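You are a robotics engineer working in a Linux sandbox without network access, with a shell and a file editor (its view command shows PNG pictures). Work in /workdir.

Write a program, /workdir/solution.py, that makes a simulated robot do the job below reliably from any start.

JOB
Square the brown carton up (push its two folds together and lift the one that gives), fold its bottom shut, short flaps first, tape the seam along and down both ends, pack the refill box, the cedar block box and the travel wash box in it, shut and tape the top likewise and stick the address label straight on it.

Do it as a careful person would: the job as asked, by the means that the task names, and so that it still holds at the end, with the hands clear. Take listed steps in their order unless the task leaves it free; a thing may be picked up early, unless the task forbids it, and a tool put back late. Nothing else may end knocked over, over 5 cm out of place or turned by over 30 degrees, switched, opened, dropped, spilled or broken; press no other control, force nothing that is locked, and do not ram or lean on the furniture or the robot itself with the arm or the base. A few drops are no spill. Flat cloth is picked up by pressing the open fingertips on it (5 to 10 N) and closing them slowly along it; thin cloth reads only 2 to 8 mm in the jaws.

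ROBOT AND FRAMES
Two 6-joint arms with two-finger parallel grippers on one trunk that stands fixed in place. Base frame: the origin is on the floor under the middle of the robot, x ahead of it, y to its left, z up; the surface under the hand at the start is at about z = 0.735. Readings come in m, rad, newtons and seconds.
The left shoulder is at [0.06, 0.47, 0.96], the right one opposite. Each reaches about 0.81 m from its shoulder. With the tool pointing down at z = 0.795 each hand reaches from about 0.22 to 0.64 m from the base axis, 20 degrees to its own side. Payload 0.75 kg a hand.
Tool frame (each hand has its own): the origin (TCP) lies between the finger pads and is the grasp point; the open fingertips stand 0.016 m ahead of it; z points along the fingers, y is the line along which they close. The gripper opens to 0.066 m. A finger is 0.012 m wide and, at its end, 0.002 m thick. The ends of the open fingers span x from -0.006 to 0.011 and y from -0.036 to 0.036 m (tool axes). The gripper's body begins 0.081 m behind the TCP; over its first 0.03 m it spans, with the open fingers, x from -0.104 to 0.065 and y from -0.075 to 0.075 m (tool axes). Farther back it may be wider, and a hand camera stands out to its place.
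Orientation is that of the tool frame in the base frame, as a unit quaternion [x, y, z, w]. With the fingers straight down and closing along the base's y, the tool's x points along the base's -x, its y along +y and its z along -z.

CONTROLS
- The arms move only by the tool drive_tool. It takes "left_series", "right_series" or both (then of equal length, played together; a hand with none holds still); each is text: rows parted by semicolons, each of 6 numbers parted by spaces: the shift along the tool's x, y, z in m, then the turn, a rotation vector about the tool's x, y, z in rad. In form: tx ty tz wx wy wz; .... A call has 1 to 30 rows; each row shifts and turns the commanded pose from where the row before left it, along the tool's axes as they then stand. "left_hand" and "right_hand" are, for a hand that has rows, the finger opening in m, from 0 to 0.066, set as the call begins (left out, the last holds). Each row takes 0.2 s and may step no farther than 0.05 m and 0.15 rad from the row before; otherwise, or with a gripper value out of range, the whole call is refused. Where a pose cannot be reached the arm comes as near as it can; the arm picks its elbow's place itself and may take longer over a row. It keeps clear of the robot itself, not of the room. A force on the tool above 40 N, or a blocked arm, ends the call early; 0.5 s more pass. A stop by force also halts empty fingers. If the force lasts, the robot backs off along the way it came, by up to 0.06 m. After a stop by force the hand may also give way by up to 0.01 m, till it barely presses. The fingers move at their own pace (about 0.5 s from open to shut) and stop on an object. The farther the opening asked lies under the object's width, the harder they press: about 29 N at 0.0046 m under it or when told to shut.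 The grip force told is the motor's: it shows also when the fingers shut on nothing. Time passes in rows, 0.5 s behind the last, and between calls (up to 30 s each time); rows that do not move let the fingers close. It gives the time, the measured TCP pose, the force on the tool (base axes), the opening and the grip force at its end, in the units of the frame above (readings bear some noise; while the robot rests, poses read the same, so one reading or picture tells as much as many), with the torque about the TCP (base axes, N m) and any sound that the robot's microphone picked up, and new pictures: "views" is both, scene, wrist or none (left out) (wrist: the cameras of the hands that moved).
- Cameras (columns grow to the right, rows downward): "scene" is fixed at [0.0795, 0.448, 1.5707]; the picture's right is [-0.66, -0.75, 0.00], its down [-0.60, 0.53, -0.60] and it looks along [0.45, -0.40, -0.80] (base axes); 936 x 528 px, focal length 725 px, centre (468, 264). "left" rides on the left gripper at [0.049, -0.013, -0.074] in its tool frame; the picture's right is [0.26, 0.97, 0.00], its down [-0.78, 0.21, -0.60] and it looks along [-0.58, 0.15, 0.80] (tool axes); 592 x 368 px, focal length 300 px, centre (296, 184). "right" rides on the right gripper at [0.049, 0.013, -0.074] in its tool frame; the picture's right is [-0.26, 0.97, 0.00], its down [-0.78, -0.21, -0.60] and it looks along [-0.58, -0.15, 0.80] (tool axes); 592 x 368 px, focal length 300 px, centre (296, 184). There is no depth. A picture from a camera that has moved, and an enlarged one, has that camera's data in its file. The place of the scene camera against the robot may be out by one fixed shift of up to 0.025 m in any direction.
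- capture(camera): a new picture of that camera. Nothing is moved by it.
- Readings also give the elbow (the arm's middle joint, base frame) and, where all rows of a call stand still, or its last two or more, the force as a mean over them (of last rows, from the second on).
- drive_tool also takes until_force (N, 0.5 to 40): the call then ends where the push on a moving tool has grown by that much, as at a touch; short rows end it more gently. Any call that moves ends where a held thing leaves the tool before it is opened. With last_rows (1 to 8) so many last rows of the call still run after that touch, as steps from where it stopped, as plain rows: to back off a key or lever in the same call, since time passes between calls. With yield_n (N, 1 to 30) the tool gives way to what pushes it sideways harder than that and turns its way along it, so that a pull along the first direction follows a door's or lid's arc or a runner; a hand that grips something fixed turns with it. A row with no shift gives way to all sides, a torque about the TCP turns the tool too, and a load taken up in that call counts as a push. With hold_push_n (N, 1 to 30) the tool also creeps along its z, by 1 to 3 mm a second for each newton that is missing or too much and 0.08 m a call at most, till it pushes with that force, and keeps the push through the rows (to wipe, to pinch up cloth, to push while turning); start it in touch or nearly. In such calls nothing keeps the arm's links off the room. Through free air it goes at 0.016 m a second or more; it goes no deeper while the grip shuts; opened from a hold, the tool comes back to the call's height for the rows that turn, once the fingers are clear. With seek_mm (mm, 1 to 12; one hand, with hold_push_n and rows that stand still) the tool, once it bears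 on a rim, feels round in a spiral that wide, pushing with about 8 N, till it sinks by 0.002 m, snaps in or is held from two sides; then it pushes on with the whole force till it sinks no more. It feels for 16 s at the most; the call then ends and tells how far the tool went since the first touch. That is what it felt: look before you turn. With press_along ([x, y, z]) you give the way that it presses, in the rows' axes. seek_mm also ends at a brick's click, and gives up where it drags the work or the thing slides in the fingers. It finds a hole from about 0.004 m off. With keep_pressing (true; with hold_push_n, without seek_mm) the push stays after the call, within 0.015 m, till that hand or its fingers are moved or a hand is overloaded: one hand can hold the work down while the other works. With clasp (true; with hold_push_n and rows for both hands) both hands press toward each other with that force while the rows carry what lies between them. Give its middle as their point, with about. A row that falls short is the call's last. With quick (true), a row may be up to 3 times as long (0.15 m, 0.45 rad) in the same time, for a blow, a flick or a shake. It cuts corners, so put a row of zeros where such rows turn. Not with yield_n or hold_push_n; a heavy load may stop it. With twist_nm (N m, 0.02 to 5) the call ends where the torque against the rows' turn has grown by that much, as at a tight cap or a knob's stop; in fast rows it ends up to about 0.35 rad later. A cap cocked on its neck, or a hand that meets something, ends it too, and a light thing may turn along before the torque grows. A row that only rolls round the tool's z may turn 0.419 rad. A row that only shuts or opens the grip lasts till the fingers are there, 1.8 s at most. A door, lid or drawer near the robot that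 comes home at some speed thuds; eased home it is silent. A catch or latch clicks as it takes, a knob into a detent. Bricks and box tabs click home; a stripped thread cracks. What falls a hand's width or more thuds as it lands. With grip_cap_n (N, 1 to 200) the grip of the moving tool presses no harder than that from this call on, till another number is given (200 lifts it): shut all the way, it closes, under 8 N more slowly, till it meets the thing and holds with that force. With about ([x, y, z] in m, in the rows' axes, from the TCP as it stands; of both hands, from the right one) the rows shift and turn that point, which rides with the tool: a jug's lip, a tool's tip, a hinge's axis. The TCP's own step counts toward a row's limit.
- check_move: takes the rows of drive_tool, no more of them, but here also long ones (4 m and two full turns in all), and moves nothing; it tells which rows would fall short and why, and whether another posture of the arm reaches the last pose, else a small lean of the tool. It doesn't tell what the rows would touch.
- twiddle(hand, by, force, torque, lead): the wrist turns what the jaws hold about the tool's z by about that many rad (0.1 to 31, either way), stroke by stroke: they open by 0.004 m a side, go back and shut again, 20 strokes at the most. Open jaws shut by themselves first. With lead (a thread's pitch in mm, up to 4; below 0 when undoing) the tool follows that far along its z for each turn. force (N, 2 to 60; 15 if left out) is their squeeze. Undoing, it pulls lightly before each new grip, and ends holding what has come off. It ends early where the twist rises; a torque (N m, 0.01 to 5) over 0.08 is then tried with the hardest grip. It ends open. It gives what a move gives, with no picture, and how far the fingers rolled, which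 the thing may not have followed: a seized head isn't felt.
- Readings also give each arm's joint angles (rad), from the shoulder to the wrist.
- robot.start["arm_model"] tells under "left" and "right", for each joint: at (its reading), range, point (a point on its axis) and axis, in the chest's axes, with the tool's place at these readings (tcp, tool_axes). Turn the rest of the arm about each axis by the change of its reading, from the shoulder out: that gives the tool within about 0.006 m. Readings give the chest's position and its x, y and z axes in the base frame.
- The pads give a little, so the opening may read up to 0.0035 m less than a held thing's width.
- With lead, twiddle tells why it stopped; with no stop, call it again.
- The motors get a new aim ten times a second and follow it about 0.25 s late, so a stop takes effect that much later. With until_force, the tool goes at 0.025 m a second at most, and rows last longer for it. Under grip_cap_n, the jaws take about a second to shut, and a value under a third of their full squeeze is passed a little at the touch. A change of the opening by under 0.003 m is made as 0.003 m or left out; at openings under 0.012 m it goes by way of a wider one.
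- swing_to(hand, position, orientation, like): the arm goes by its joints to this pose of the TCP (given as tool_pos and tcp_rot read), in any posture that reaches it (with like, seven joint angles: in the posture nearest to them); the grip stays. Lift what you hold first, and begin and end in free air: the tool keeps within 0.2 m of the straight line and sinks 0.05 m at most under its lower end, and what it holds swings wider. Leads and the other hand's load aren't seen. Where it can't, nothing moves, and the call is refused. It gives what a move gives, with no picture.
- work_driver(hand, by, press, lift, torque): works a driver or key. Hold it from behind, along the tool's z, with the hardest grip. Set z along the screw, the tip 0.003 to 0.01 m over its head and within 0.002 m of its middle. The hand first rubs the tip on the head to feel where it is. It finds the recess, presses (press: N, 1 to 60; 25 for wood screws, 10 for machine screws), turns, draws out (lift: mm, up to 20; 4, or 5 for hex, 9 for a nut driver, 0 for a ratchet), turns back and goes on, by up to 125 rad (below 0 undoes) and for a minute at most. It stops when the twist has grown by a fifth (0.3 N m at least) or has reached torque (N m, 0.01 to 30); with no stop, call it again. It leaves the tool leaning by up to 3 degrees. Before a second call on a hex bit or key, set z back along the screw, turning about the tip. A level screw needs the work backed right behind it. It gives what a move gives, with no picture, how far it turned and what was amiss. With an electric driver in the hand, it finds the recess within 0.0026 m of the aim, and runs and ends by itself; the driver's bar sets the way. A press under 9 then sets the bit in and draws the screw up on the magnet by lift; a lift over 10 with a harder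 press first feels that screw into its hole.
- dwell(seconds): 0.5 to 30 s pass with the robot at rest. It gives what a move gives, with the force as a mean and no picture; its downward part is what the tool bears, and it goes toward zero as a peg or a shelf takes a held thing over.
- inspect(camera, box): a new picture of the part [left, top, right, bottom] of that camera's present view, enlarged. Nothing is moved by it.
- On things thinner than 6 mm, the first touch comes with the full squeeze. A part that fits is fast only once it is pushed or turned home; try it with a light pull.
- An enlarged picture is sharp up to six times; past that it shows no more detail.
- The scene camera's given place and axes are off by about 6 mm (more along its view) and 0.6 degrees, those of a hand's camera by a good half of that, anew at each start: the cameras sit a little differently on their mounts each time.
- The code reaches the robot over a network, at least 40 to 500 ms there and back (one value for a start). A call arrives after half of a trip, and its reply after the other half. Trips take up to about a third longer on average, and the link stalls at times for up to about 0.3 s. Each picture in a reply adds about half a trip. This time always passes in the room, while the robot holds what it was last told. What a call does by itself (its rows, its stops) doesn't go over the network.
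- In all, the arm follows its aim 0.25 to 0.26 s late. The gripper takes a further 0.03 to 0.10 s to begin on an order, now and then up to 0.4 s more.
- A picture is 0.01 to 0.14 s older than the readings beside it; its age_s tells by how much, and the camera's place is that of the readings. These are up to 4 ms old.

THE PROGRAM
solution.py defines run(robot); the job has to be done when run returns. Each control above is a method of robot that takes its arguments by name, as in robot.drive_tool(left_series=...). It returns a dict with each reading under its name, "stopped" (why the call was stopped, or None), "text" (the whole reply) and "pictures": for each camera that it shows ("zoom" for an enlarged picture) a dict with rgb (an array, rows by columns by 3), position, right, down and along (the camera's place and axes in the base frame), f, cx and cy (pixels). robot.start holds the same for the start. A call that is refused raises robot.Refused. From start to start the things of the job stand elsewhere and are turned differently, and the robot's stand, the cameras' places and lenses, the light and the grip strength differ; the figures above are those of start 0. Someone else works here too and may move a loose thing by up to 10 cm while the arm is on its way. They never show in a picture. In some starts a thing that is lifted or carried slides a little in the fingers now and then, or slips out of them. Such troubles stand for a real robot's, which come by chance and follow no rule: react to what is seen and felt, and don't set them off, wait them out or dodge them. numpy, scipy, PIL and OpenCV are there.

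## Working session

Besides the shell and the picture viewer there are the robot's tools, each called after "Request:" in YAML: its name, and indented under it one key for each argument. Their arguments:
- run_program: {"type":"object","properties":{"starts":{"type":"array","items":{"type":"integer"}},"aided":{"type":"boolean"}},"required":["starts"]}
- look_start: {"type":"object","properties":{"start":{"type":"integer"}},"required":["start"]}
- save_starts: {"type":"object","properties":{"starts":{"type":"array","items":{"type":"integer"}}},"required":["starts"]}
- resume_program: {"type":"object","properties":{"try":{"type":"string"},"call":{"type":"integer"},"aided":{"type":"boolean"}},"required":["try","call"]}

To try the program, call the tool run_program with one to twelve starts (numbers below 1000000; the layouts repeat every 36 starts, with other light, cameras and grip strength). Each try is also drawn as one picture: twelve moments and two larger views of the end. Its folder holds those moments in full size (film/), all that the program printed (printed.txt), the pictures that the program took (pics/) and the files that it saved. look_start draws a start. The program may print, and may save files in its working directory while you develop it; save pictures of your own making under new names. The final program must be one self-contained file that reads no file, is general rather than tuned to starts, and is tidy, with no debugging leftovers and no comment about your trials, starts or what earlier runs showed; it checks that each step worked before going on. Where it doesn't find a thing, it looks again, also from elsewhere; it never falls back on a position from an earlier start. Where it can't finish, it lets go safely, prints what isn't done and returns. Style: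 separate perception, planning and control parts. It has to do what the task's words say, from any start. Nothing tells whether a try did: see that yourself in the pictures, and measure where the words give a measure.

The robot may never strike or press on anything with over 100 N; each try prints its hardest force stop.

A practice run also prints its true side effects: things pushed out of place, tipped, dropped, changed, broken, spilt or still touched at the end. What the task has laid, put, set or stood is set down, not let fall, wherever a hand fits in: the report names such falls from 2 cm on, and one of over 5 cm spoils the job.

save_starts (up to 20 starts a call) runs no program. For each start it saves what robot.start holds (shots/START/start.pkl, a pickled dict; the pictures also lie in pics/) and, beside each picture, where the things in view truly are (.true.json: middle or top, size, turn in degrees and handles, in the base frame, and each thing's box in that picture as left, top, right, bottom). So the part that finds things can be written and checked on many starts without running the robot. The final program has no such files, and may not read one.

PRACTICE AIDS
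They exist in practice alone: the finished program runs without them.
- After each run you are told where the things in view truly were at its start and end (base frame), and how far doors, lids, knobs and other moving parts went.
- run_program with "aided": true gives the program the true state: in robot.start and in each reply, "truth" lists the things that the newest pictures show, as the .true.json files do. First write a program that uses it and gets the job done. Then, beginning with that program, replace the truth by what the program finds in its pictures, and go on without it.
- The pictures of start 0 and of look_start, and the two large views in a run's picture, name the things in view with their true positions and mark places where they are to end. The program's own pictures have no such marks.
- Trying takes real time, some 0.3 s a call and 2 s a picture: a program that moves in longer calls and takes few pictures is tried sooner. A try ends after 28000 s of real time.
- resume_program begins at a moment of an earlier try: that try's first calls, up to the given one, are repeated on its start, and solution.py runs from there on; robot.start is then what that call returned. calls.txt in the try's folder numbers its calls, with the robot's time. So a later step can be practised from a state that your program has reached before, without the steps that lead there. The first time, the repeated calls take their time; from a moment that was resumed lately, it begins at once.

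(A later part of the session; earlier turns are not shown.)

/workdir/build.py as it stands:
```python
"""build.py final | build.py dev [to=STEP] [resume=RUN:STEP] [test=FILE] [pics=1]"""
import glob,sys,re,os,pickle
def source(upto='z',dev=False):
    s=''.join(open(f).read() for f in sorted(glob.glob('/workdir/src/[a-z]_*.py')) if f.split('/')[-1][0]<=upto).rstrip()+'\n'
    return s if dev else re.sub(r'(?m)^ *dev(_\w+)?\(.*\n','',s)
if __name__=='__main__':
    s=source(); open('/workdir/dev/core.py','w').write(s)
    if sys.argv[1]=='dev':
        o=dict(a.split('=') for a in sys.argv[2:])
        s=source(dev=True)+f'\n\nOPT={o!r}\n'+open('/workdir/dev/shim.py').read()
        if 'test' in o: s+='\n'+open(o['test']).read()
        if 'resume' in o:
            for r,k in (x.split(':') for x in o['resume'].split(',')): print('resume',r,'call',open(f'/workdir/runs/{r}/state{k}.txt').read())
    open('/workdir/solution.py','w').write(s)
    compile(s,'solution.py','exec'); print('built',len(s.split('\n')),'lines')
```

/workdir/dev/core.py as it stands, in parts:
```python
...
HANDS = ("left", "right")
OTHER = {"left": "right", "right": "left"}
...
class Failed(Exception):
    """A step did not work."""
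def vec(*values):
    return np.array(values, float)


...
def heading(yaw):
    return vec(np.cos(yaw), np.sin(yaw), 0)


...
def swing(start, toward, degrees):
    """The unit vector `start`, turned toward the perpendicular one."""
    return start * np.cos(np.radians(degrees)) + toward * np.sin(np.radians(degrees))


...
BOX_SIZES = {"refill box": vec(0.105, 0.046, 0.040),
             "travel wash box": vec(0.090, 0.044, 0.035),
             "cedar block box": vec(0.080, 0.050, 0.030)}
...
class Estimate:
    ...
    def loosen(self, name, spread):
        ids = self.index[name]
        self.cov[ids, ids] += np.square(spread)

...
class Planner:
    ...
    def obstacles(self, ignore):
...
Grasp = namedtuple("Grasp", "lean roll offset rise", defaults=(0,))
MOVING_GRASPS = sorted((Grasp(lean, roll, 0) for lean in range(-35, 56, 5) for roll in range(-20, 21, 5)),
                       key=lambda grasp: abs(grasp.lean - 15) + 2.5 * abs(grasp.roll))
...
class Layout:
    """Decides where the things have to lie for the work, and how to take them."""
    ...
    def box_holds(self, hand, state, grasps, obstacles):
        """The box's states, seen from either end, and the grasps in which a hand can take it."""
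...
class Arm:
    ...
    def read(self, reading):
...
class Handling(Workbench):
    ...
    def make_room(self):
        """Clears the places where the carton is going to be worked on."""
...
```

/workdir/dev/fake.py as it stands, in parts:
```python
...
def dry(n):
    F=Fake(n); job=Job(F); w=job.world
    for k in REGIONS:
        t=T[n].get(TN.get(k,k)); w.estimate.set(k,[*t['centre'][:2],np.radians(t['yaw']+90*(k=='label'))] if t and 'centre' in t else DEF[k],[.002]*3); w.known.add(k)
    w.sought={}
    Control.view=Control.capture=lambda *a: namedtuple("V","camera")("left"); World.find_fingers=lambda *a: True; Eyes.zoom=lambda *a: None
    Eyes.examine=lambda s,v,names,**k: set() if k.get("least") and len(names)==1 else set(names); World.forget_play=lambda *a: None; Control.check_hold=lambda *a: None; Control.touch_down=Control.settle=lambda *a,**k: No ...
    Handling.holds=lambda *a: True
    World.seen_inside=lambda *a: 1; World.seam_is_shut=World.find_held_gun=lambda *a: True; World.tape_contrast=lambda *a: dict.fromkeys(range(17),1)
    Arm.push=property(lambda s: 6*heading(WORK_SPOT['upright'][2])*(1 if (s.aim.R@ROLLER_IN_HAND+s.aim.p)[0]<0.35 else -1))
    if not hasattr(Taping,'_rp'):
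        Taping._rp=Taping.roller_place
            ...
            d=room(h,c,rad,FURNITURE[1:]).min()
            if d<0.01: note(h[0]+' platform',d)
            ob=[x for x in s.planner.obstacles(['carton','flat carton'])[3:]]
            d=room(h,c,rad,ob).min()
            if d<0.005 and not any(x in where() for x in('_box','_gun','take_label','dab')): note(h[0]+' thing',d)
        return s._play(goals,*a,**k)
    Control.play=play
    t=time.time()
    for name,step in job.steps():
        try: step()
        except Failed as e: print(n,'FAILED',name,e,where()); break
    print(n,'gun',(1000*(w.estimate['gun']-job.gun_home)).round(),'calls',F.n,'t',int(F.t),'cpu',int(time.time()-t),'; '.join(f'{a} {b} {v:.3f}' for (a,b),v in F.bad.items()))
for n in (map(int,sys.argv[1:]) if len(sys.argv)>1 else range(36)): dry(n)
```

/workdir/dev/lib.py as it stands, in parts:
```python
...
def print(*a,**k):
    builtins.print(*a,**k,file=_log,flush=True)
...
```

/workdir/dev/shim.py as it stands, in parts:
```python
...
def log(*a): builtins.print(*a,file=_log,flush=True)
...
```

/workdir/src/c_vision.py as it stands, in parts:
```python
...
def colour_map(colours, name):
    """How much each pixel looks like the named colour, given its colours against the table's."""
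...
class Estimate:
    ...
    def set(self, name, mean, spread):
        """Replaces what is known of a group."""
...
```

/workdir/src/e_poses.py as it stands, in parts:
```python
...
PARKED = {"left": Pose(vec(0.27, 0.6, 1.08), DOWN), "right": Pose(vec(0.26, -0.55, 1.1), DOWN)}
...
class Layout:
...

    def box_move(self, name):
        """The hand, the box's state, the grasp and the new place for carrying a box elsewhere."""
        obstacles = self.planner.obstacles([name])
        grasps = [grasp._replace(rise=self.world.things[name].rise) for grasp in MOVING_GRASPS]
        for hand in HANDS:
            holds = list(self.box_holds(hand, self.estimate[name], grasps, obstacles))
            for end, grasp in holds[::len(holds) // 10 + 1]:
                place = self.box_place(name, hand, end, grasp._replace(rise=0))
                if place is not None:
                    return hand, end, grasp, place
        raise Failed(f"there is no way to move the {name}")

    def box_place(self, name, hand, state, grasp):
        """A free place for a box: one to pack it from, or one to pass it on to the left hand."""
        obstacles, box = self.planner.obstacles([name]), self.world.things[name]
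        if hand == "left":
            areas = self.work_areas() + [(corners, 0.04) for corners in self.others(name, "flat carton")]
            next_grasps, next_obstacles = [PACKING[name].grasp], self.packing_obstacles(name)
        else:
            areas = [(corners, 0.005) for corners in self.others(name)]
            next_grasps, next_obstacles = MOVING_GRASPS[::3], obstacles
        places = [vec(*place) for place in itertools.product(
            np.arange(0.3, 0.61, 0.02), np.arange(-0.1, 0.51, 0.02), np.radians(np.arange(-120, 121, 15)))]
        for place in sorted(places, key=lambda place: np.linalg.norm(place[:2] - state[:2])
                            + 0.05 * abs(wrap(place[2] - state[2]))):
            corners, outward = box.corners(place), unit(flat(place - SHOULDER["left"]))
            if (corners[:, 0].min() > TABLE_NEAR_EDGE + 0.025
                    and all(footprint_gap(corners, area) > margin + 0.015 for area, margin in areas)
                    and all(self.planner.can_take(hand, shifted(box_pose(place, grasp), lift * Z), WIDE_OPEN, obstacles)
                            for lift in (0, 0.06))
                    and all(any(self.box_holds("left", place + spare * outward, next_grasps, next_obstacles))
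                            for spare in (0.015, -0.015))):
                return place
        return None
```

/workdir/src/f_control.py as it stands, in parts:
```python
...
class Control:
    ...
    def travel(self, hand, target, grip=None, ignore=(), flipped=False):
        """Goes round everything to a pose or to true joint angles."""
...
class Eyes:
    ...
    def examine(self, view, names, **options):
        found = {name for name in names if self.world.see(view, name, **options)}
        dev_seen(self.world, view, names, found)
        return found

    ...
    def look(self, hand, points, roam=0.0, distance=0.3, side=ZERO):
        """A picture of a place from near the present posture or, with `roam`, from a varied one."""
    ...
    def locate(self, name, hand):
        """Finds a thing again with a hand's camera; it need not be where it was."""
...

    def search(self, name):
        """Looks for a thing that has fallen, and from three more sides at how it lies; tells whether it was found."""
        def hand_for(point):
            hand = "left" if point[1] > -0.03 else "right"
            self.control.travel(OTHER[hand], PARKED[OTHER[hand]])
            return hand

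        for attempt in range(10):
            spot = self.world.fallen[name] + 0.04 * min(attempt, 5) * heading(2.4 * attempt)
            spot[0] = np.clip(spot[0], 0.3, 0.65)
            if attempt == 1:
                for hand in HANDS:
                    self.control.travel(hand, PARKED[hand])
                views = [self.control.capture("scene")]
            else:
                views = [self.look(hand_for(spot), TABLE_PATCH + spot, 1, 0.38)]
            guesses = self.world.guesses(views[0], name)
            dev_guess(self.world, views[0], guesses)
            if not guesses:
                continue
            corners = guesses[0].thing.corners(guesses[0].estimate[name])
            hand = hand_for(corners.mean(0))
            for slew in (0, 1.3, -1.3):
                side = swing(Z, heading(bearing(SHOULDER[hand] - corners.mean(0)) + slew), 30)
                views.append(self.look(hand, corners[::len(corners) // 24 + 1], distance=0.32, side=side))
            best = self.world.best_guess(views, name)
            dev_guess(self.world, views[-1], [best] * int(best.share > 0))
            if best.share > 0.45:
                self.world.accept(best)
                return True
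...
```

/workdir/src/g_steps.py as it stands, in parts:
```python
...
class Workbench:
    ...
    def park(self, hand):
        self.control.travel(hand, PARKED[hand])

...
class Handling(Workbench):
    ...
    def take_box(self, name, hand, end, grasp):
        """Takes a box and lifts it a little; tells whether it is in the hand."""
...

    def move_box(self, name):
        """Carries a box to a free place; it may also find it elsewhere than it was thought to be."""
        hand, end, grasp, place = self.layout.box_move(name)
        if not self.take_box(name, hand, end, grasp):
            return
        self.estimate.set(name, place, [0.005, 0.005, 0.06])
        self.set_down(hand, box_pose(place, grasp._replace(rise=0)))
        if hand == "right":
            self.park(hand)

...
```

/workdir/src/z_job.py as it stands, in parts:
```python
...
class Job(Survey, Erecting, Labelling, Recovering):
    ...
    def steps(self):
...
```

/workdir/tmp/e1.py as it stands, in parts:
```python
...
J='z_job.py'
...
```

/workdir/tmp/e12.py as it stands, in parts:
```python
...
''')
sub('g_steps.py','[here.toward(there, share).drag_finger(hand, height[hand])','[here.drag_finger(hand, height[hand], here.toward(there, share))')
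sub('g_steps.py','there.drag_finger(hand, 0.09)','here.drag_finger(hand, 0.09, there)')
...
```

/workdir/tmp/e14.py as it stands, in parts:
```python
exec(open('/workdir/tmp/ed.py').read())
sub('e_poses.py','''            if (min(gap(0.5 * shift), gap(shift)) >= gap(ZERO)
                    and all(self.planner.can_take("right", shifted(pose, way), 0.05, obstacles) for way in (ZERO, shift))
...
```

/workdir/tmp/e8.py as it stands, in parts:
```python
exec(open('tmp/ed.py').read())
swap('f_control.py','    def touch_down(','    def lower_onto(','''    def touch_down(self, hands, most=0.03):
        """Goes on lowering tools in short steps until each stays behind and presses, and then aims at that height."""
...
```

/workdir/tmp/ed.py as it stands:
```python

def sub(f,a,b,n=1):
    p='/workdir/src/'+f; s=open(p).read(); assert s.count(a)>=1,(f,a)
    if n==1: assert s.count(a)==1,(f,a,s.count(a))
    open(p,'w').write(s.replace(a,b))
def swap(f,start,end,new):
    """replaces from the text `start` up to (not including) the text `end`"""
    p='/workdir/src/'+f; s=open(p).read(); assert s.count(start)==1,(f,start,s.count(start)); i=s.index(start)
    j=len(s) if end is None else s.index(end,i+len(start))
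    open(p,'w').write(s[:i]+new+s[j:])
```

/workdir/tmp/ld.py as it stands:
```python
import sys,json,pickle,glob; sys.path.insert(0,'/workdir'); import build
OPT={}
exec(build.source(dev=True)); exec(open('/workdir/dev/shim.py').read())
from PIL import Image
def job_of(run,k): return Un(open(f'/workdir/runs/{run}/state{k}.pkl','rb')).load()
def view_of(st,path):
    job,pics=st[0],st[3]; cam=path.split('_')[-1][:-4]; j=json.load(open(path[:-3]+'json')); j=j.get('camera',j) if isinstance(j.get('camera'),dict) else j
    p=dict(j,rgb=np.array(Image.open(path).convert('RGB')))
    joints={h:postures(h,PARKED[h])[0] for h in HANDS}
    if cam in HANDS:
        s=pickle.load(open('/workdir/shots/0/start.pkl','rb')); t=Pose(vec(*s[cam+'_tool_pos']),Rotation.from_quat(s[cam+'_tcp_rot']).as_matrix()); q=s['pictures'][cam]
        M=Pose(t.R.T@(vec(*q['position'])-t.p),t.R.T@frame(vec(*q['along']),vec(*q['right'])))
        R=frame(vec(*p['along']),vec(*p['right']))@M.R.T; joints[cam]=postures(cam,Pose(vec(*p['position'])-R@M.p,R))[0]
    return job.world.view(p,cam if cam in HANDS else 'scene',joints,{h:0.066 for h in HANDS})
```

View /workdir/tmp/s1.png

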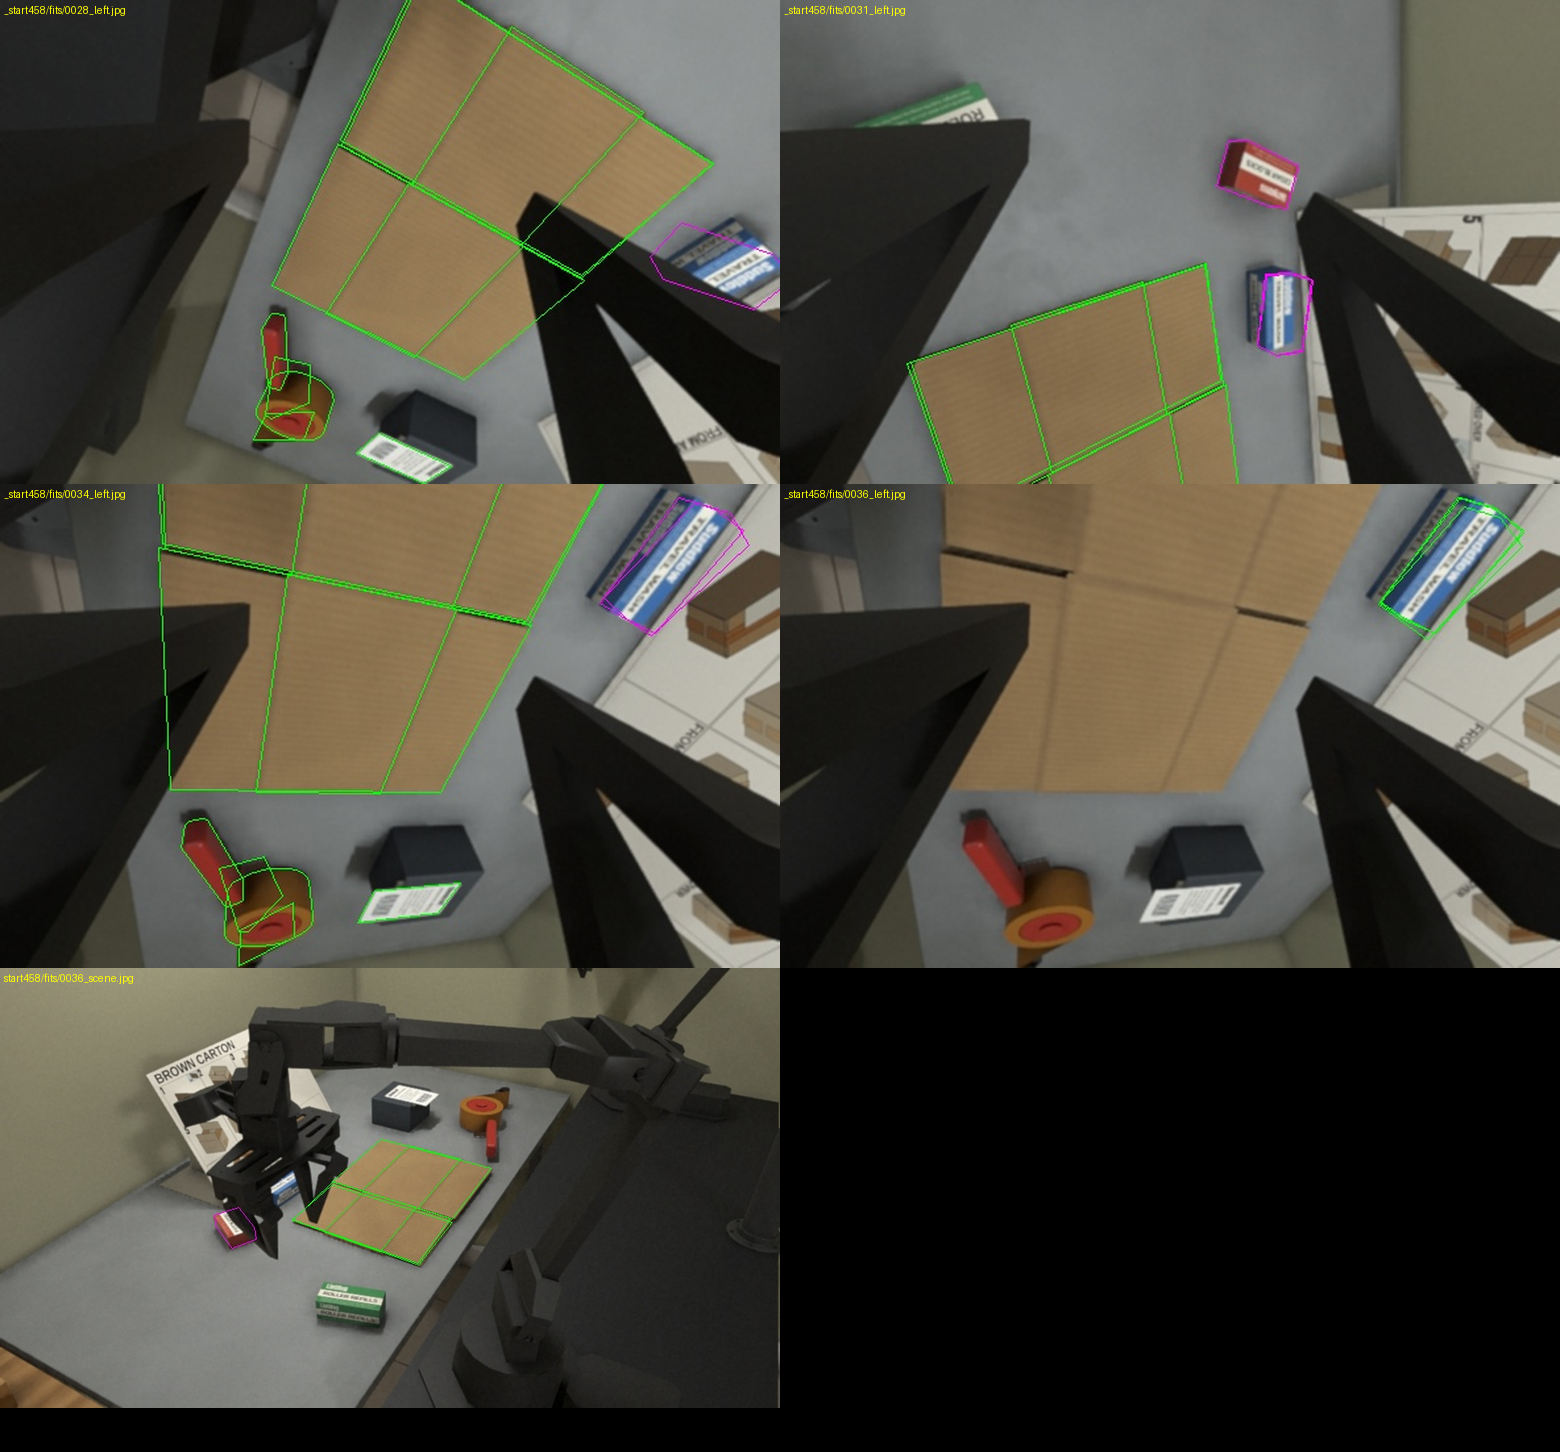

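```bash
cd /workdir && sed -n 1,300p src/c_vision.py
```

```text
# ----------------------------------------------------------------------------
# Perception: pictures, and one estimate of the things and of the robot's own errors
# ----------------------------------------------------------------------------
def ramp(value, low, high):
    return np.clip((value - low) / (high - low), 0, 1)


def log_colours(rgb):
    """Warmth (red over blue), greenness and brightness of each pixel."""
    red, green, blue = np.log(cv2.split(rgb + 4))
    return np.dstack([red - blue, green - (red + blue) / 2, (red + green + blue) / 3])


def colour_map(colours, name):
    """How much each pixel looks like the named colour, given its colours against the table's."""
    warm, green, bright = cv2.split(colours)
    if name == "white":
        return ramp(bright, 0.15, 0.3) * ramp(-np.abs(warm), -0.48, -0.38)
    if name == "dark":
        return ramp(-bright, 0.45, 0.75)
    if name == "card":
        return ramp(warm, 0.28, 0.42) * ramp(green, -0.18, -0.1) * ramp(-green, -0.35, -0.28)
    if name == "green":
        return ramp(green, 0.1, 0.18) * ramp(2 * green - warm, 0.05, 0.2) * ramp(bright, -1.6, -1.3)
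    if name == "blue":
        return ramp(-warm, 0.2, 0.35) * np.maximum(ramp(bright, -0.8, -0.5), ramp(-warm, 0.55, 0.7))
    red = ramp(-green, 0.1, 0.2) * ramp(warm, 0.25, 0.45) * ramp(bright, -1.9, -1.6)
    return red if name == "red" else np.maximum(red, ramp(warm, 0.85, 1.05))


def sample(image, points):
    return cv2.remap(image, points.astype(np.float32), None, cv2.INTER_LINEAR,
                     borderMode=cv2.BORDER_REPLICATE)


def paint(canvas, outlines, value=1):
    for corners in outlines:
        hull = cv2.convexHull(np.clip(corners * 8, -2e5, 2e5).astype(np.int32))
        cv2.fillConvexPoly(canvas, hull, value, shift=3)
    return canvas


class View:
    """One picture: its camera, its colours, and what the robot hides in it."""

    NEAR = 0.02

    def __init__(self, picture, camera, joints):
        self.camera = camera
        self.rgb = cv2.GaussianBlur(picture["rgb"].astype(np.float32), (0, 0), 0.7)
        self.size = self.rgb.shape[:2]
        self.focal, self.centre = picture["f"], vec(picture["cx"], picture["cy"]) - 0.5
        self.given = Pose(vec(*picture["position"]), frame(vec(*picture["along"]), vec(*picture["right"])))
        self.joints = joints.get(camera)
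        if self.joints is not None:
            tool = tool_pose(camera, self.joints)
            self.mount = Pose(tool.R.T @ (self.given.p - tool.p), tool.R.T @ self.given.R)
        self.colours = log_colours(self.rgb)
        self.robot = np.zeros(self.size, np.uint8)

    def pose(self, errors):
        """The camera's true pose for the given errors of its mount and of its arm."""
        if self.joints is None:
            return Pose(self.given.p + errors[:3], turn(errors[3:6]) @ self.given.R)
        tool = tool_pose(self.camera, self.joints + errors[6:12] + errors[12:])
        return Pose(tool.p + tool.R @ (self.mount.p + errors[:3]),
                    tool.R @ turn(errors[3:6]) @ self.mount.R)

    def project(self, pose, points):
        """Pixels and depths of points."""
        local = (points - pose.p) @ pose.R
        depth = np.maximum(local[..., 2:], self.NEAR)
        return self.centre + self.focal * local[..., :2] / depth, depth[..., 0]

    def table_colour(self, pose):
        """Median colour of the bare table top, or None if too little of it shows."""
        grid = np.mgrid[0.26:0.7:0.008, -0.5:0.6:0.008].reshape(2, -1).T
        pixels, depth = self.project(pose, np.c_[grid, np.full(len(grid), TABLE)])
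        shown = (pixels > 0).all(1) & (pixels < self.size[::-1]).all(1) & (depth > self.NEAR)
        if shown.sum() < 100:
            return None
        colours = sample(self.colours, pixels[None, shown])[0]
        grey = (np.abs(colours[:, 0] - 0.06) < 0.25) & (np.abs(colours[:, 1] - 0.02) < 0.12)
        colours = colours[grey & (colours[:, 2] > np.log(70))]
        return np.median(colours, 0) if len(colours) > 100 else None

    def cover_balls(self, pose, centres, radii):
        pixels, depth = self.project(pose, centres)
        for pixel, distance, radius in zip(pixels, depth, radii):
            if distance > radius + self.NEAR:
                size = self.focal * (radius + 0.012) / distance
                cv2.circle(self.robot, tuple(int(v) for v in pixel), int(size), 1, -1)

    def cover_solid(self, pose, corners):
        """Marks what a convex solid hides; the part of it behind the camera is cut off."""
        depth = (corners - pose.p) @ pose.R[:, 2] - self.NEAR
        cuts = [a + (b - a) * da / (da - db) for a, da in zip(corners, depth) if da > 0
                for b, db in zip(corners, depth) if db <= 0]
        if depth.max() > 0:
            paint(self.robot, [self.project(pose, np.vstack([corners[depth > 0], *cuts]))[0]])


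class Fit:
    """Fits a thing's outline to a picture. The unknowns are in standard deviations of the estimate."""

    def __init__(self, view, thing, mean, root, camera_size, in_front):
        self.view, self.thing, self.mean, self.root, self.split = view, thing, mean, root, camera_size
        self.cuts = np.cumsum([len(part) for part in thing.parts(mean[camera_size:])])[:-1]
        self.millimetre = view.focal * 0.001 / np.median(self.corners(np.zeros(len(mean)))[1])
        self.like = colour_map(view.colours, thing.colour)
        if thing.name in BOX_SIZES:
            size = 2 * int(12 * self.millimetre) + 3
            beside = cv2.dilate(cv2.blur(self.like, (3, 3)), np.ones((size, size), np.uint8))
            self.like = np.maximum(self.like, beside * colour_map(view.colours, "white"))
        dark = (view.colours[..., 2] < -1.0) & (thing.colour not in ("white", "dark"))
        self.hidden = (((view.robot > 0) | dark) & (self.like < 0.5) | in_front).astype(np.float32)

    def corners(self, unknowns):
        state = self.mean + self.root @ unknowns
        points = np.vstack(self.thing.parts(state[self.split:]))
        return self.view.project(self.view.pose(state[:self.split]), points)

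    def split_parts(self, pixels):
        """Corner indices of the coloured parts, and of the gun's grey side plate if that hides them."""
        parts = np.split(np.arange(len(pixels)), self.cuts)
        if self.thing.colour != "gun":
            return parts, []
        facing = cv2.contourArea(pixels[parts[-1]].astype(np.float32), oriented=True) < 0
        return parts[:-1], parts[-1:] if facing else []

    def slopes(self, unknowns):
        """How the corners' pixels move with each unknown."""
        here = self.corners(unknowns)[0]
        return np.stack([self.corners(unknowns + 1e-3 * step)[0] - here
                         for step in np.eye(len(unknowns))], -1) / 1e-3

    def search(self, random):
        """Rough fit: the pose whose silhouette best covers the thing's colour and nothing else."""
        unknowns = np.zeros(len(self.mean))
        slopes = self.slopes(unknowns)
        _, spread, modes = np.linalg.svd(slopes.reshape(-1, len(unknowns)), full_matrices=False)
        spread = spread / np.sqrt(len(slopes))
        modes, spread = modes[spread > 0.7], spread[spread > 0.7]
        if not len(spread):
            return unknowns
        extent = np.ptp(self.corners(unknowns)[0], axis=0).max()
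        scale = min(1, max(70 / extent, 0.12))
        like, hidden = (cv2.resize(image, None, fx=scale, fy=scale, interpolation=cv2.INTER_AREA)
                        for image in (self.like, self.hidden))
        inside, around = (2 * like - 1) * (1 - hidden), ramp(like, 0.3, 1) * (1 - hidden)

        def cover(weights):
            pixels = (self.corners(weights @ modes)[0] + 0.5) * scale - 0.5
            parts, screens = ([pixels[part] for part in group] for group in self.split_parts(pixels))
            return paint(paint(np.zeros(like.shape, np.uint8), parts), screens, 0)

        area = max(cover(0 * spread).sum(), 0.1 * (extent * scale) ** 2)

        def score(weights):
            mask = cover(weights)
            ring = cv2.dilate(mask, np.ones((9, 9), np.uint8)) - mask
            fit = np.vdot(inside, mask) - np.vdot(around, ring)
            return 60 * fit / area - 0.5 * weights @ weights

        count = int(np.clip(np.prod(np.maximum(8 * spread[:3] / extent, 1)) * 60, 80, 1500))
        tried = [0 * spread] + list(random.standard_normal((count, len(spread))))
        ranked = [(score(weights), weights) for weights in tried]
        for step in np.geomspace(min(spread[0], extent / 3), 0.7 / scale, 12):
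            ranked = sorted(ranked, key=lambda entry: -entry[0])[:12]
            for index in random.integers(12, size=60) * random.integers(1, 3, size=60) // 2:
                weights = ranked[index][1] + random.standard_normal(len(spread)) * np.minimum(
                    0.6, step / spread) * (random.random(len(spread)) < 0.6)
                ranked.append((score(weights), weights))
        return max(ranked, key=lambda entry: entry[0])[1] @ modes

    def outline(self, pixels, depth):
        """Points on the silhouette: the two corners each lies between, its place and its normal."""
        parts, screens = self.split_parts(pixels)
        filled = paint(np.zeros(self.view.size, np.uint8), [pixels[part] for part in parts + screens])
        found = []
        for part in parts:
            hull = part[cv2.convexHull(pixels[part].astype(np.float32), returnPoints=False)[:, 0]]
            for first, second in zip(hull, np.roll(hull, -1)):
                edge = pixels[second] - pixels[first]
                length = np.hypot(*edge)
                if length > 1 and min(depth[first], depth[second]) > View.NEAR:
                    count = int(min(length / 4, 400)) + 1
                    found += [(first, second, (i + 0.5) / count, edge[1] / length, -edge[0] / length,
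                               length / count) for i in range(count)]
        found = np.reshape(found, (-1, 6))
        first, second = found[:, :2].T.astype(int)
        share, normal, length = found[:, 2:3], found[:, 3:5], found[:, 5]
        points = pixels[first] * (1 - share) + pixels[second] * share
        keep = (points > 5).all(1) & (points < np.array(self.view.size[::-1]) - 6).all(1)
        if keep.any():
            keep &= sample(filled.astype(np.float32), (points + 1.8 * normal)[None])[0] < 0.3
        return first[keep], second[keep], share[keep], points[keep], normal[keep], length[keep]

    def edges(self, points, normals, span):
        """Distance along each normal to the thing's edge, whether one is there, and whether it would show."""
        steps = np.arange(-span - 4, span + 5)
        line = points[:, None] + steps[:, None] * normals[:, None]
        rgb, like, hidden = (sample(image, line) for image in (self.view.rgb, self.like, self.hidden))

        def at(values, shift):
            return values[:, 4 + shift:len(steps) - 4 + shift]

        slope = np.linalg.norm(at(rgb, 1) - at(rgb, -1), axis=-1)
        contrast = (at(like, -2) + at(like, -3) - at(like, 2) - at(like, 3)) / 2
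        covered = np.maximum(at(hidden, 3), at(hidden, 4))
        merit = np.sqrt(slope) * ramp(contrast, 0.15, 0.5) * (1 - covered)
        best = np.argmax((merit * np.exp(-(steps[4:-4] / span) ** 2))[:, 1:-1], 1) + 1
        rows = np.arange(len(points))
        before, peak, after = (slope[rows, best + shift] for shift in (-1, 0, 1))
        fine = np.clip((after - before) / 2 / np.maximum(2 * peak - before - after, 1e-3), -1, 1)
        return best - span + fine, merit[rows, best] > 1.5, covered[:, span] < 0.5

    def refine(self, unknowns):
        """Fine fit to the edges. Gives the unknowns, their precision, and the share of the outline found."""
        noise = np.hypot(0.4, 0.7 * self.millimetre)
        precision = np.eye(len(unknowns))
        for span in np.geomspace(4 + 10 * self.millimetre, 3 + 2 * self.millimetre, 6).astype(int):
            first, second, share, points, normal, length = self.outline(*self.corners(unknowns))
            if len(points) < 10:
                return unknowns, precision, 0
            offset, found, shown = self.edges(points, normal, span)
            slopes = self.slopes(unknowns)
            rows = np.einsum("nc,ncu->nu", normal, slopes[first] * (1 - share[..., None])
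                             + slopes[second] * share[..., None])
            step = np.zeros(len(unknowns))
            for tolerance in np.geomspace(span / 2, 1.5 * noise, 5):
                trust = found / (1 + ((offset - rows @ step) / tolerance) ** 2) ** 2
                weight = trust * length / (10 + 25 * self.millimetre) / noise ** 2
                precision = np.eye(len(unknowns)) + rows.T @ (rows * weight[:, None])
                step = np.linalg.solve(precision, rows.T @ (weight * offset) - unknowns)
            unknowns = unknowns + step
        matched = length @ (found & (np.abs(offset - rows @ step) < 2.5 * noise))
        return unknowns, precision, matched / max(length @ (shown | found), 80 * self.millimetre, 30)


class Estimate:
    """One Gaussian belief over named groups of unknowns."""

    def __init__(self):
        self.mean, self.cov, self.index = np.zeros(0), np.zeros((0, 0)), {}

    def __getitem__(self, name):
        return self.mean[self.index[name]]

    def spread(self, name):
        return np.sqrt(self.cov.diagonal()[self.index[name]])

    def set(self, name, mean, spread):
        """Replaces what is known of a group."""
        if len(self.index.get(name, ())) != len(spread):
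            self.index[name] = len(self.mean) + np.arange(len(spread))
            self.mean, self.cov = np.pad(self.mean, (0, len(spread))), np.pad(self.cov, (0, len(spread)))
        ids = self.index[name]
        self.mean[ids] = mean
        self.cov[ids, :] = self.cov[:, ids] = 0
        self.loosen(name, spread)

    def loosen(self, name, spread):
        ids = self.index[name]
        self.cov[ids, ids] += np.square(spread)

    def part(self, names):
        """Indices, mean and a square root of the covariance of some groups."""
        ids = np.concatenate([self.index[name] for name in names])
        return ids, self.mean[ids], np.linalg.cholesky(self.cov[np.ix_(ids, ids)] + 1e-12 * np.eye(len(ids)))

    def learned(self, ids, root, unknowns, precision):
        """A copy that has taken up a fit of some of the unknowns."""
        gain, other = np.linalg.solve(root, self.cov[ids]).T, copy.deepcopy(self)
        other.mean += gain @ unknowns
        other.cov -= gain @ (np.eye(len(ids)) - np.linalg.inv(precision)) @ gain.T
        return other


# A thing in a picture: the share of its outline that is found there, and the estimate that would follow.
Sighting = namedtuple("Sighting", "share thing estimate")
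NOT_SEEN = Sighting(0, None, None)
FAIR, GOOD = 0.55, 0.8
# Where each thing is looked for: ranges of x and y, and the yaw with its spread.
Region = namedtuple("Region", "x y yaw yaw_spread")
REGIONS = {"flat carton": Region((0.1, 0.7), (-0.4, 0.35), -np.pi / 2, 0.4),
           "leaflet": Region((0.6, 0.95), (-0.3, 0.3), -np.pi / 2, 0.15),
           "gun": Region((0.2, 0.7), (-0.7, -0.15), -1.2, 0.4),
           "label": Region((0.35, 0.8), (-0.6, -0.12), 0, 0.45),
           **{name: Region((0.2, 0.8), (-0.2, 0.6), 0, 1.0) for name in BOX_SIZES}}
# How far a joint may stand from its reading: all the time, and besides that from posture to posture.
JOINT_OFFSET = vec(0.02, 0.012, 0.014, 0.05, 0.03, 0.04)
PLAY = vec(0.0015, 0.0015, 0.002, 0.004, 0.004, 0.004)


class World:
    """Where the things are, and how the cameras and the arms differ from what the robot tells."""

    def __init__(self):
        self.random = np.random.default_rng(1)
```

```bash
cd /workdir && cat > tmp/o3.py <<'EOF'
exec(open('/workdir/tmp/ld.py').read())
SPY=None
st=job_of('105_start458','T58'); J=st[0]; L=J.layout
name='travel wash box'
WIDE=[Grasp(lean, roll, 0) for lean in range(-35, 56, 5) for roll in (-30,-25,25,30)]
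for x in (0.64,0.65,0.66,0.67,0.68,0.69):
    out=[]
    for yaw in (-110,-96,-80,-60,-120):
        J.estimate.set(name,[x,0.158,np.radians(yaw)],[.002,.002,.01]); ob=J.planner.obstacles([name])
        out.append((yaw,len(list(L.box_holds('left',J.estimate[name],MOVING_GRASPS,ob))),len(list(L.box_holds('left',J.estimate[name],WIDE,ob)))))
    print(x,out)
# colours on the shaded side
v=view_of(st,'/workdir/runs/105_start458/pics/044_left.png')
for t in np.linspace(0,1,22):
    p=(vec(452,40)*(1-t)+vec(535,95)*t).astype(int); print(p,v.colours[p[1],p[0]].round(2),colour_map(v.colours,'blue')[p[1],p[0]].round(2))
EOF
python3 tmp/o3.py; sed -n 300,312p src/c_vision.py; sed -n '/    def guesses/,$p' src/c_vision.py; ls tmp/*.py | tr '\n' ' '
```

```text
0.64 [(-110, 10, 8), (-96, 27, 11), (-80, 45, 8), (-60, 56, 2), (-120, 4, 9)]
0.65 [(-110, 0, 5), (-96, 13, 11), (-80, 34, 8), (-60, 45, 2), (-120, 0, 4)]
0.66 [(-110, 0, 2), (-96, 6, 10), (-80, 23, 9), (-60, 36, 1), (-120, 0, 0)]
0.67 [(-110, 0, 0), (-96, 0, 8), (-80, 15, 9), (-60, 29, 1), (-120, 0, 0)]
0.68 [(-110, 0, 0), (-96, 0, 1), (-80, 8, 9), (-60, 22, 3), (-120, 0, 0)]
0.69 [(-110, 0, 0), (-96, 0, 0), (-80, 0, 8), (-60, 12, 2), (-120, 0, 0)]
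[452  40] [-0.02  0.    0.1 ] 0.0
[455  42] [-0.02 -0.    0.06] 0.0
[459  45] [-0.02 -0.    0.02] 0.0
[463  47] [-0.02 -0.01 -0.05] 0.0
[467  50] [-0.1  -0.01 -0.21] 0.0
[471  53] [-0.28 -0.03 -0.62] 0.31
[475  55] [ 0.12  0.01 -0.05] 0.0
[479  58] [-0.19 -0.03 -0.3 ] 0.0
[483  60] [-0.75  0.   -0.64] 1.0
[487  63] [-0.72 -0.01 -0.31] 1.0
[491  66] [-0.52 -0.    0.21] 1.0
[495  68] [-0.02 -0.    0.65] 0.0
[499  71] [0.09 0.02 0.38] 0.0
[503  74] [-0.66 -0.    0.03] 1.0
[507  76] [-0.82  0.03 -0.01] 1.0
[511  79] [-0.47 -0.03 -0.22] 1.0
[515  81] [ 0.08  0.01 -0.03] 0.0
[519  84] [0.08 0.01 0.33] 0.0
[523  87] [0.1 0.  0.3] 0.0
[527  89] [ 0.46  0.03 -0.56] 0.0
[531  92] [ 0.46  0.02 -0.54] 0.0
[535  95] [ 0.46  0.03 -0.62] 0.0
        self.random = np.random.default_rng(1)
        self.estimate = Estimate()
        self.table = {}
        self.estimate.set("scene", 0, np.r_[[0.014] * 3, [0.01] * 3])
        for hand in HANDS:
            self.estimate.set(hand, 0, np.r_[[0.0035] * 3, [0.005] * 3, JOINT_OFFSET])
            self.estimate.set(hand + " play", 0, PLAY)
        things = [flat_carton(), leaflet(), tape_gun(), label_on_feeder(), *map(small_box, BOX_SIZES)]
        self.things = {thing.name: thing for thing in [*things, Carton(), label_on_carton(), Fingers(), HeldGun()]}
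        self.known, self.sought, self.fallen = set(), dict(REGIONS), {}
        for thing in things:
            self.estimate.set(thing.name, 0, np.ones(3))

    def guesses(self, view, name):
        """The likeliest ways in which a fallen thing lies, by one picture."""
        self.forget_play(view)
        found = [self.discover(view, thing, self.sought[name], state, spread)
                 for thing, state, spread in self.things[name].after_fall(self.estimate[name])]
        return sorted((guess for guess in found if guess.share > 0.4), key=lambda guess: -guess.share)[:4]

    def best_guess(self, views, name):
        """The way of lying that fits several pictures best; its share is a mean over them."""
        best = NOT_SEEN
        for first in views:
            for total, thing, estimate in self.guesses(first, name):
                for view in (view for view in views if view is not first):
                    self.forget_play(view, estimate)
                    sighting = self.fit(view, thing, estimate)
                    total += sighting.share
                    estimate = sighting.estimate if sighting.share > 0.4 else estimate
                share = total / len(views) - 15 * thing.sunk(estimate[name])
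                dev_guess(self, first, [Sighting(share, thing, estimate)], False)
                best = max(best, Sighting(share, thing, estimate), key=lambda guess: guess.share)
        return best

    def accept(self, guess):
        """Takes up how a fallen thing lies, and nothing else that the guess would teach."""
        name = guess.thing.name
        size = len(self.estimate[name])
        self.things[name] = guess.thing.at_rest(guess.estimate[name])
        self.estimate.set(name, guess.estimate[name][:size], guess.estimate.spread(name)[:size] + 0.003)
        self.known.add(name)
        self.stop_seeking(name)


tmp/a0.py tmp/a1.py tmp/a2.py tmp/a3.py tmp/a4.py tmp/a5.py tmp/a6.py tmp/a7.py tmp/a8.py tmp/a9.py tmp/ba.py tmp/camerr.py tmp/col.py tmp/dbg.py tmp/drift.py tmp/drift2.py tmp/drift3.py tmp/e1.py tmp/e10.py tmp/e11.py tmp/e12.py tmp/e13.py tmp/e14.py tmp/e2.py tmp/e3.py tmp/e4.py tmp/e5.py tmp/e6.py tmp/e7.py tmp/e8.py tmp/e9.py tmp/ed.py tmp/ends.py tmp/fing.py tmp/idan.py tmp/idan2.py tmp/idan3.py tmp/inside.py tmp/inside2.py tmp/l2.py tmp/lab.py tmp/lagstat.py tmp/lat.py tmp/lay.py tmp/lay2.py tmp/ld.py tmp/load.py tmp/mot.py tmp/o1.py tmp/o2.py tmp/o3.py tmp/r2.py tmp/reach.py tmp/rect.py tmp/reg.py tmp/seams.py tmp/sheet.py tmp/strokes.py tmp/t.py tmp/t1.py tmp/t_drop.py tmp/t_ends.py tmp/t_lab.py tmp/t_lat.py tmp/t_off.py tmp/t_roll.py tmp/t_stroke.py tmp/tab.py tmp/tapeviews.py tmp/tv.py tmp/tv2.py tmp/tv3.py tmp/tv4.py tmp/unused.py tmp/x1.py 
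```

```bash
cd /workdir && cat > tmp/e15.py <<'EOF'
exec(open('/workdir/tmp/ed.py').read())
swap('e_poses.py','    def box_move(self, name):','    def box_place(','''    def box_move(self, name):
        """The hand, the box's state, the grasp and the new place for carrying a box elsewhere, if there are any."""
        obstacles = self.planner.obstacles([name])
        for offset, hand in itertools.product((0, 0.02), HANDS):
            grasps = [grasp._replace(offset=offset, rise=self.world.things[name].rise) for grasp in MOVING_GRASPS]
            holds = list(self.box_holds(hand, self.estimate[name], grasps, obstacles))
            for end, grasp in holds[::len(holds) // 10 + 1]:
                place = self.box_place(name, hand, end, grasp._replace(rise=0))
                if place is not None:
                    return hand, end, grasp, place
        return None

''')
swap('g_steps.py','    def move_box(self, name):','        if not self.take_box(name, hand, end, grasp):','''    def move_box(self, name):
        """Carries a box to a free place; it may also find it elsewhere than it was thought to be."""
        self.eyes.look_down_on(name)
        move = self.layout.box_move(name)
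        if move is None:
            return
        hand, end, grasp, place = move
        self.park(OTHER[hand])
''')
sub('f_control.py','''    def search(self, name):
        """Looks for a thing that has fallen, and from three more sides at how it lies; tells whether it was found."""
        def hand_for(point):
            hand = "left" if point[1] > -0.03 else "right"
            self.control.travel(OTHER[hand], PARKED[OTHER[hand]])
            return hand

''','''    def hand_for(self, point):
        """The hand that is to look at a place; the other one gets out of its way."""
        hand = "left" if point[1] > -0.03 else "right"
        self.control.travel(OTHER[hand], PARKED[OTHER[hand]])
        return hand

    def look_down_on(self, name):
        """Looks anew at a box from nearly above, where its shaded sides do not mislead."""
        corners = self.world.corners(name)
        hand = self.hand_for(corners.mean(0))
        view = self.look(hand, corners, 0.3, 0.24, swing(Z, heading(self.random.uniform(0, 2 * np.pi)), 12))
        self.world.estimate.loosen(name, [0.012, 0.012, 0.1])
        if not self.examine(view, [name]):
            self.locate(name, hand)

    def search(self, name):
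        """Looks for a thing that has fallen, and from three more sides at how it lies; tells whether it was found."""
''')
sub('f_control.py','self.look(hand_for(spot),','self.look(self.hand_for(spot),')
sub('f_control.py','            hand = hand_for(corners.mean(0))','            hand = self.hand_for(corners.mean(0))')
EOF
echo draft; nproc; time python3 dev/fake.py 26 4
```

```text
draft
2
26 gun [ 0. -0.  0.] calls 507 t 864 cpu 14 fold_short_flaps/push_short_flaps arms 0.008; e/run_tape/tape_seam/roll_on_top/roll_to arms 0.015; tape/run_tape/put_gun_back/travel arms 0.009; turn_over/move_clasp r platform -0.004; turn_over/release_clasp/move_clasp r platform -0.005; fold_long_flaps/crease_long_flap l platform 0.009; stick_label/lay_label arms 0.005
4 gun [ 0. -0.  0.] calls 524 t 889 cpu 15 fold_short_flaps/push_short_flaps arms 0.008; e/run_tape/tape_seam/roll_on_top/roll_to arms 0.015; tape/run_tape/put_gun_back/travel arms 0.010; turn_over/move_clasp r platform -0.004; turn_over/release_clasp/move_clasp r platform -0.005; fold_long_flaps/crease_long_flap l platform 0.009; stick_label/lay_label arms 0.005
real	0m30.200s
user	0m30.022s
sys	0m0.359s
```

```bash
cd /workdir && python3 - <<'EOF'
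s=open('tmp/e15.py').read()
s=s.replace('''        self.eyes.look_down_on(name)
        move = self.layout.box_move(name)
        if move is None:
            return
        hand, end, grasp, place = move
        self.park(OTHER[hand])
''','''        move = self.layout.box_move(name)
        if move is None:
            self.eyes.look_down_on(name)
            self.clear_hands()
            return
        hand, end, grasp, place = move
''')
s+='''
sub('z_job.py',"""    def clear_hands(self):
        for hand in HANDS:
            self.park(hand)

""","")
sub('g_steps.py',"""        self.control.travel(hand, PARKED[hand])

""","""        self.control.travel(hand, PARKED[hand])

    def clear_hands(self):
        for hand in HANDS:
            self.park(hand)

""")
sub('g_steps.py','raise Failed("the boxes could not be moved out of the way")','raise Failed(f"the {names[0]} could not be moved to a better place")')
'''
open('tmp/e15.py','w').write(s)
EOF
python3 tmp/e15.py && cat > tmp/o4.py <<'EOF'
"""make_room planning under estimate errors, all layouts"""
import sys,re
src=open('/workdir/dev/fake.py').read().rsplit('for n in (map',1)[0]
src=src.replace("DEF[k],[.002]*3)","DEF[k],[.002]*3); w.estimate.mean[w.estimate.index[k]]+=RNG.normal(0,1,3)*([.007,.007,.05] if k in BOX_SIZES else [.003,.003,.015])")
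src=src.replace("for name,step in job.steps():","for name,step in job.steps()[1:2]:")
src=re.sub(r"\n    print\(n,'gun'.*","\n    return job",src)
exec(src)
RNG=np.random.default_rng(int(sys.argv[1])); LOG=[]
_bm=Layout.box_move
def bm(s,name):
    m=_bm(s,name); LOG.append(name[0]+':'+('NONE' if m is None else m[0][0]+('o' if m[2].offset else '')+str(m[2].roll)))
    if m is None: raise Failed('none '+str(s.estimate[name].round(3)))
    return m
Layout.box_move=bm
for n in map(int,sys.argv[2:]):
    out=[]
    for rep in range(4):
        LOG.clear(); dry(n); out.append(','.join(LOG))
    print(n,out,flush=True)
EOF
(python3 tmp/o4.py 0 $(seq 0 17) > tmp/o4a.txt 2>&1 & python3 tmp/o4.py 1 $(seq 18 35) > tmp/o4b.txt 2>&1; wait); cat tmp/o4a.txt tmp/o4b.txt | cut -c1-170
```

```text
Traceback (most recent call last):
  File "/workdir/tmp/o4.py", line 18, in <module>
    LOG.clear(); dry(n); out.append(','.join(LOG))
                 ~~~^^^
  File "<string>", line 70, in dry
  File "<string>", line 2102, in make_room
  File "<string>", line 1313, in gun_place
TypeError: unsupported operand type(s) for +: 'NoneType' and 'tuple'
Traceback (most recent call last):
  File "/workdir/tmp/o4.py", line 18, in <module>
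    LOG.clear(); dry(n); out.append(','.join(LOG))
                 ~~~^^^
  File "<string>", line 70, in dry
  File "<string>", line 2102, in make_room
  File "<string>", line 1313, in gun_place
TypeError: unsupported operand type(s) for +: 'NoneType' and 'tuple'
```

```bash
cd /workdir && sed -i 's|src=src.replace("for name,step in job.steps():","for name,step in job.steps()\[1:2\]:")|src=src.replace("for name,step in job.steps():","job.gun_home=w.estimate[\\"gun\\"]; job.clear_hands()\\n    for name,step in job.steps()[1:2]:")|' tmp/o4.py && (python3 tmp/o4.py 0 $(seq 0 17) > tmp/o4a.txt 2>&1 & python3 tmp/o4.py 1 $(seq 18 35) > tmp/o4b.txt 2>&1; wait); cat tmp/o4a.txt tmp/o4b.txt | cut -c1-170
```

```text
0 ['t:l-10', 'c:l0,t:l-10', 'c:l0,t:l-15', 'c:l0,t:l-10']
1 ['r:l0,t:l0', 't:l0', 't:l0', 't:l0']
2 ['t:l0,c:l15', 't:l0,c:l20', 't:l0,c:l20', 't:l0,c:l15']
3 ['c:l0', 'c:l0', 'c:l0', 'c:l0']
4 ['r:l0,t:r15,t:l-15', 'r:l0,t:r15,t:l-15', 'r:l0,t:r20,t:l-5', 'r:l0,t:r10,t:l-15']
5 ['t:l0,c:l0', 't:l0,c:l0', 't:l0,c:l0', 't:l0,c:l0']
6 ['t:l0', 't:l0', 't:l0', 't:l0,c:l0']
7 ['t:l0,c:l0', 't:l0,c:l0', 't:l0,c:l0', 't:l0,c:l0']
8 ['r:l0', 'r:l0', 'r:l0', 'r:l0']
9 ['t:l0,r:l0', 't:l0,r:l0', 't:l0,r:l0', 't:l0,r:l0']
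10 ['t:l0', 't:l0', 't:l0', 't:l0']
11 ['c:l10', 'c:l0', 'c:l0', 'c:l0']
12 ['r:l0,t:l0', 't:l0', 't:l5', 't:l0']
13 ['r:l0', 'r:l0', 'r:l0', 'r:l0']
14 ['t:l0,r:l0', 't:l0,r:l0', 't:l0,r:l0', 't:l0,r:l0']
15 ['t:l0', '', '', 't:l0']
16 ['c:l0,t:l0', 'c:l0,t:l0', 'c:l0,t:l0', 'c:l0,t:l0']
17 ['r:l0,t:l0', 'r:l0,t:l0', 'r:l0,t:l0', 'r:l0,t:l0']
18 ['r:l0,c:l0', 'r:l0,c:l0', 'r:l0,c:l0', 'r:l0,c:l0']
19 ['t:l-15', 't:lo-20', 't:l-15', 't:l-10']
20 ['', 'r:l0,t:l0', 't:l0,c:l0', '']
21 ['', 't:l0', 't:l0', '']
22 ['r:l0,c:l0', 'r:l0,c:l0', 'r:l0,c:l0', 'r:l0,c:l0']
23 ['t:l0', 't:l0', 't:l0', 't:l0']
24 ['c:l5,t:l0', 'c:l10,t:l0', 'c:l5,t:l0', 'c:l5,t:l0']
25 ['c:l0', 'c:l0', 'c:l0', 'c:l0']
26 ['t:l-20', 't:l-15', 't:l-20', 't:l-15']
27 ['r:l0,t:l0,c:l-10', 'r:l0,t:l0,c:l-10', 'r:l0,t:l0,c:l-10', 'r:l0,t:l0,c:l-10']
28 ['', '', 'r:l0', 'r:l0']
29 ['', '', '', '']
30 ['r:l0,t:l0', 'r:l0,t:l0', 'r:l0,t:l0', 'r:l0,t:l0']
31 ['c:l0', 'c:l0', 'c:l0', 'c:l0']
32 ['t:l0', 't:l0', 't:l0', 't:l0']
33 ['r:l0,t:l0', 'r:l0', 'r:l0', 'r:l0']
34 ['', '', '', '']
35 ['c:l0,t:l-10', 'c:l0,t:l-10', 'c:l0,t:l-5', 'c:l0,t:l0']
```

```bash
cd /workdir && cat > tmp/t_down.py <<'EOF'
def test(J,steps):
    def first():
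        for name in ("travel wash box","cedar block box","refill box","travel wash box"):
            J.eyes.look_down_on(name); J.clear_hands(); log('down',name,J.estimate[name].round(3))
        J.make_room()
    steps[1]=('t',first); return steps
EOF
python3 build.py dev resume=105_start458:T58 n=1 test=tmp/t_down.py
```

```text
resume 105_start458 call 58
built 3205 lines
```

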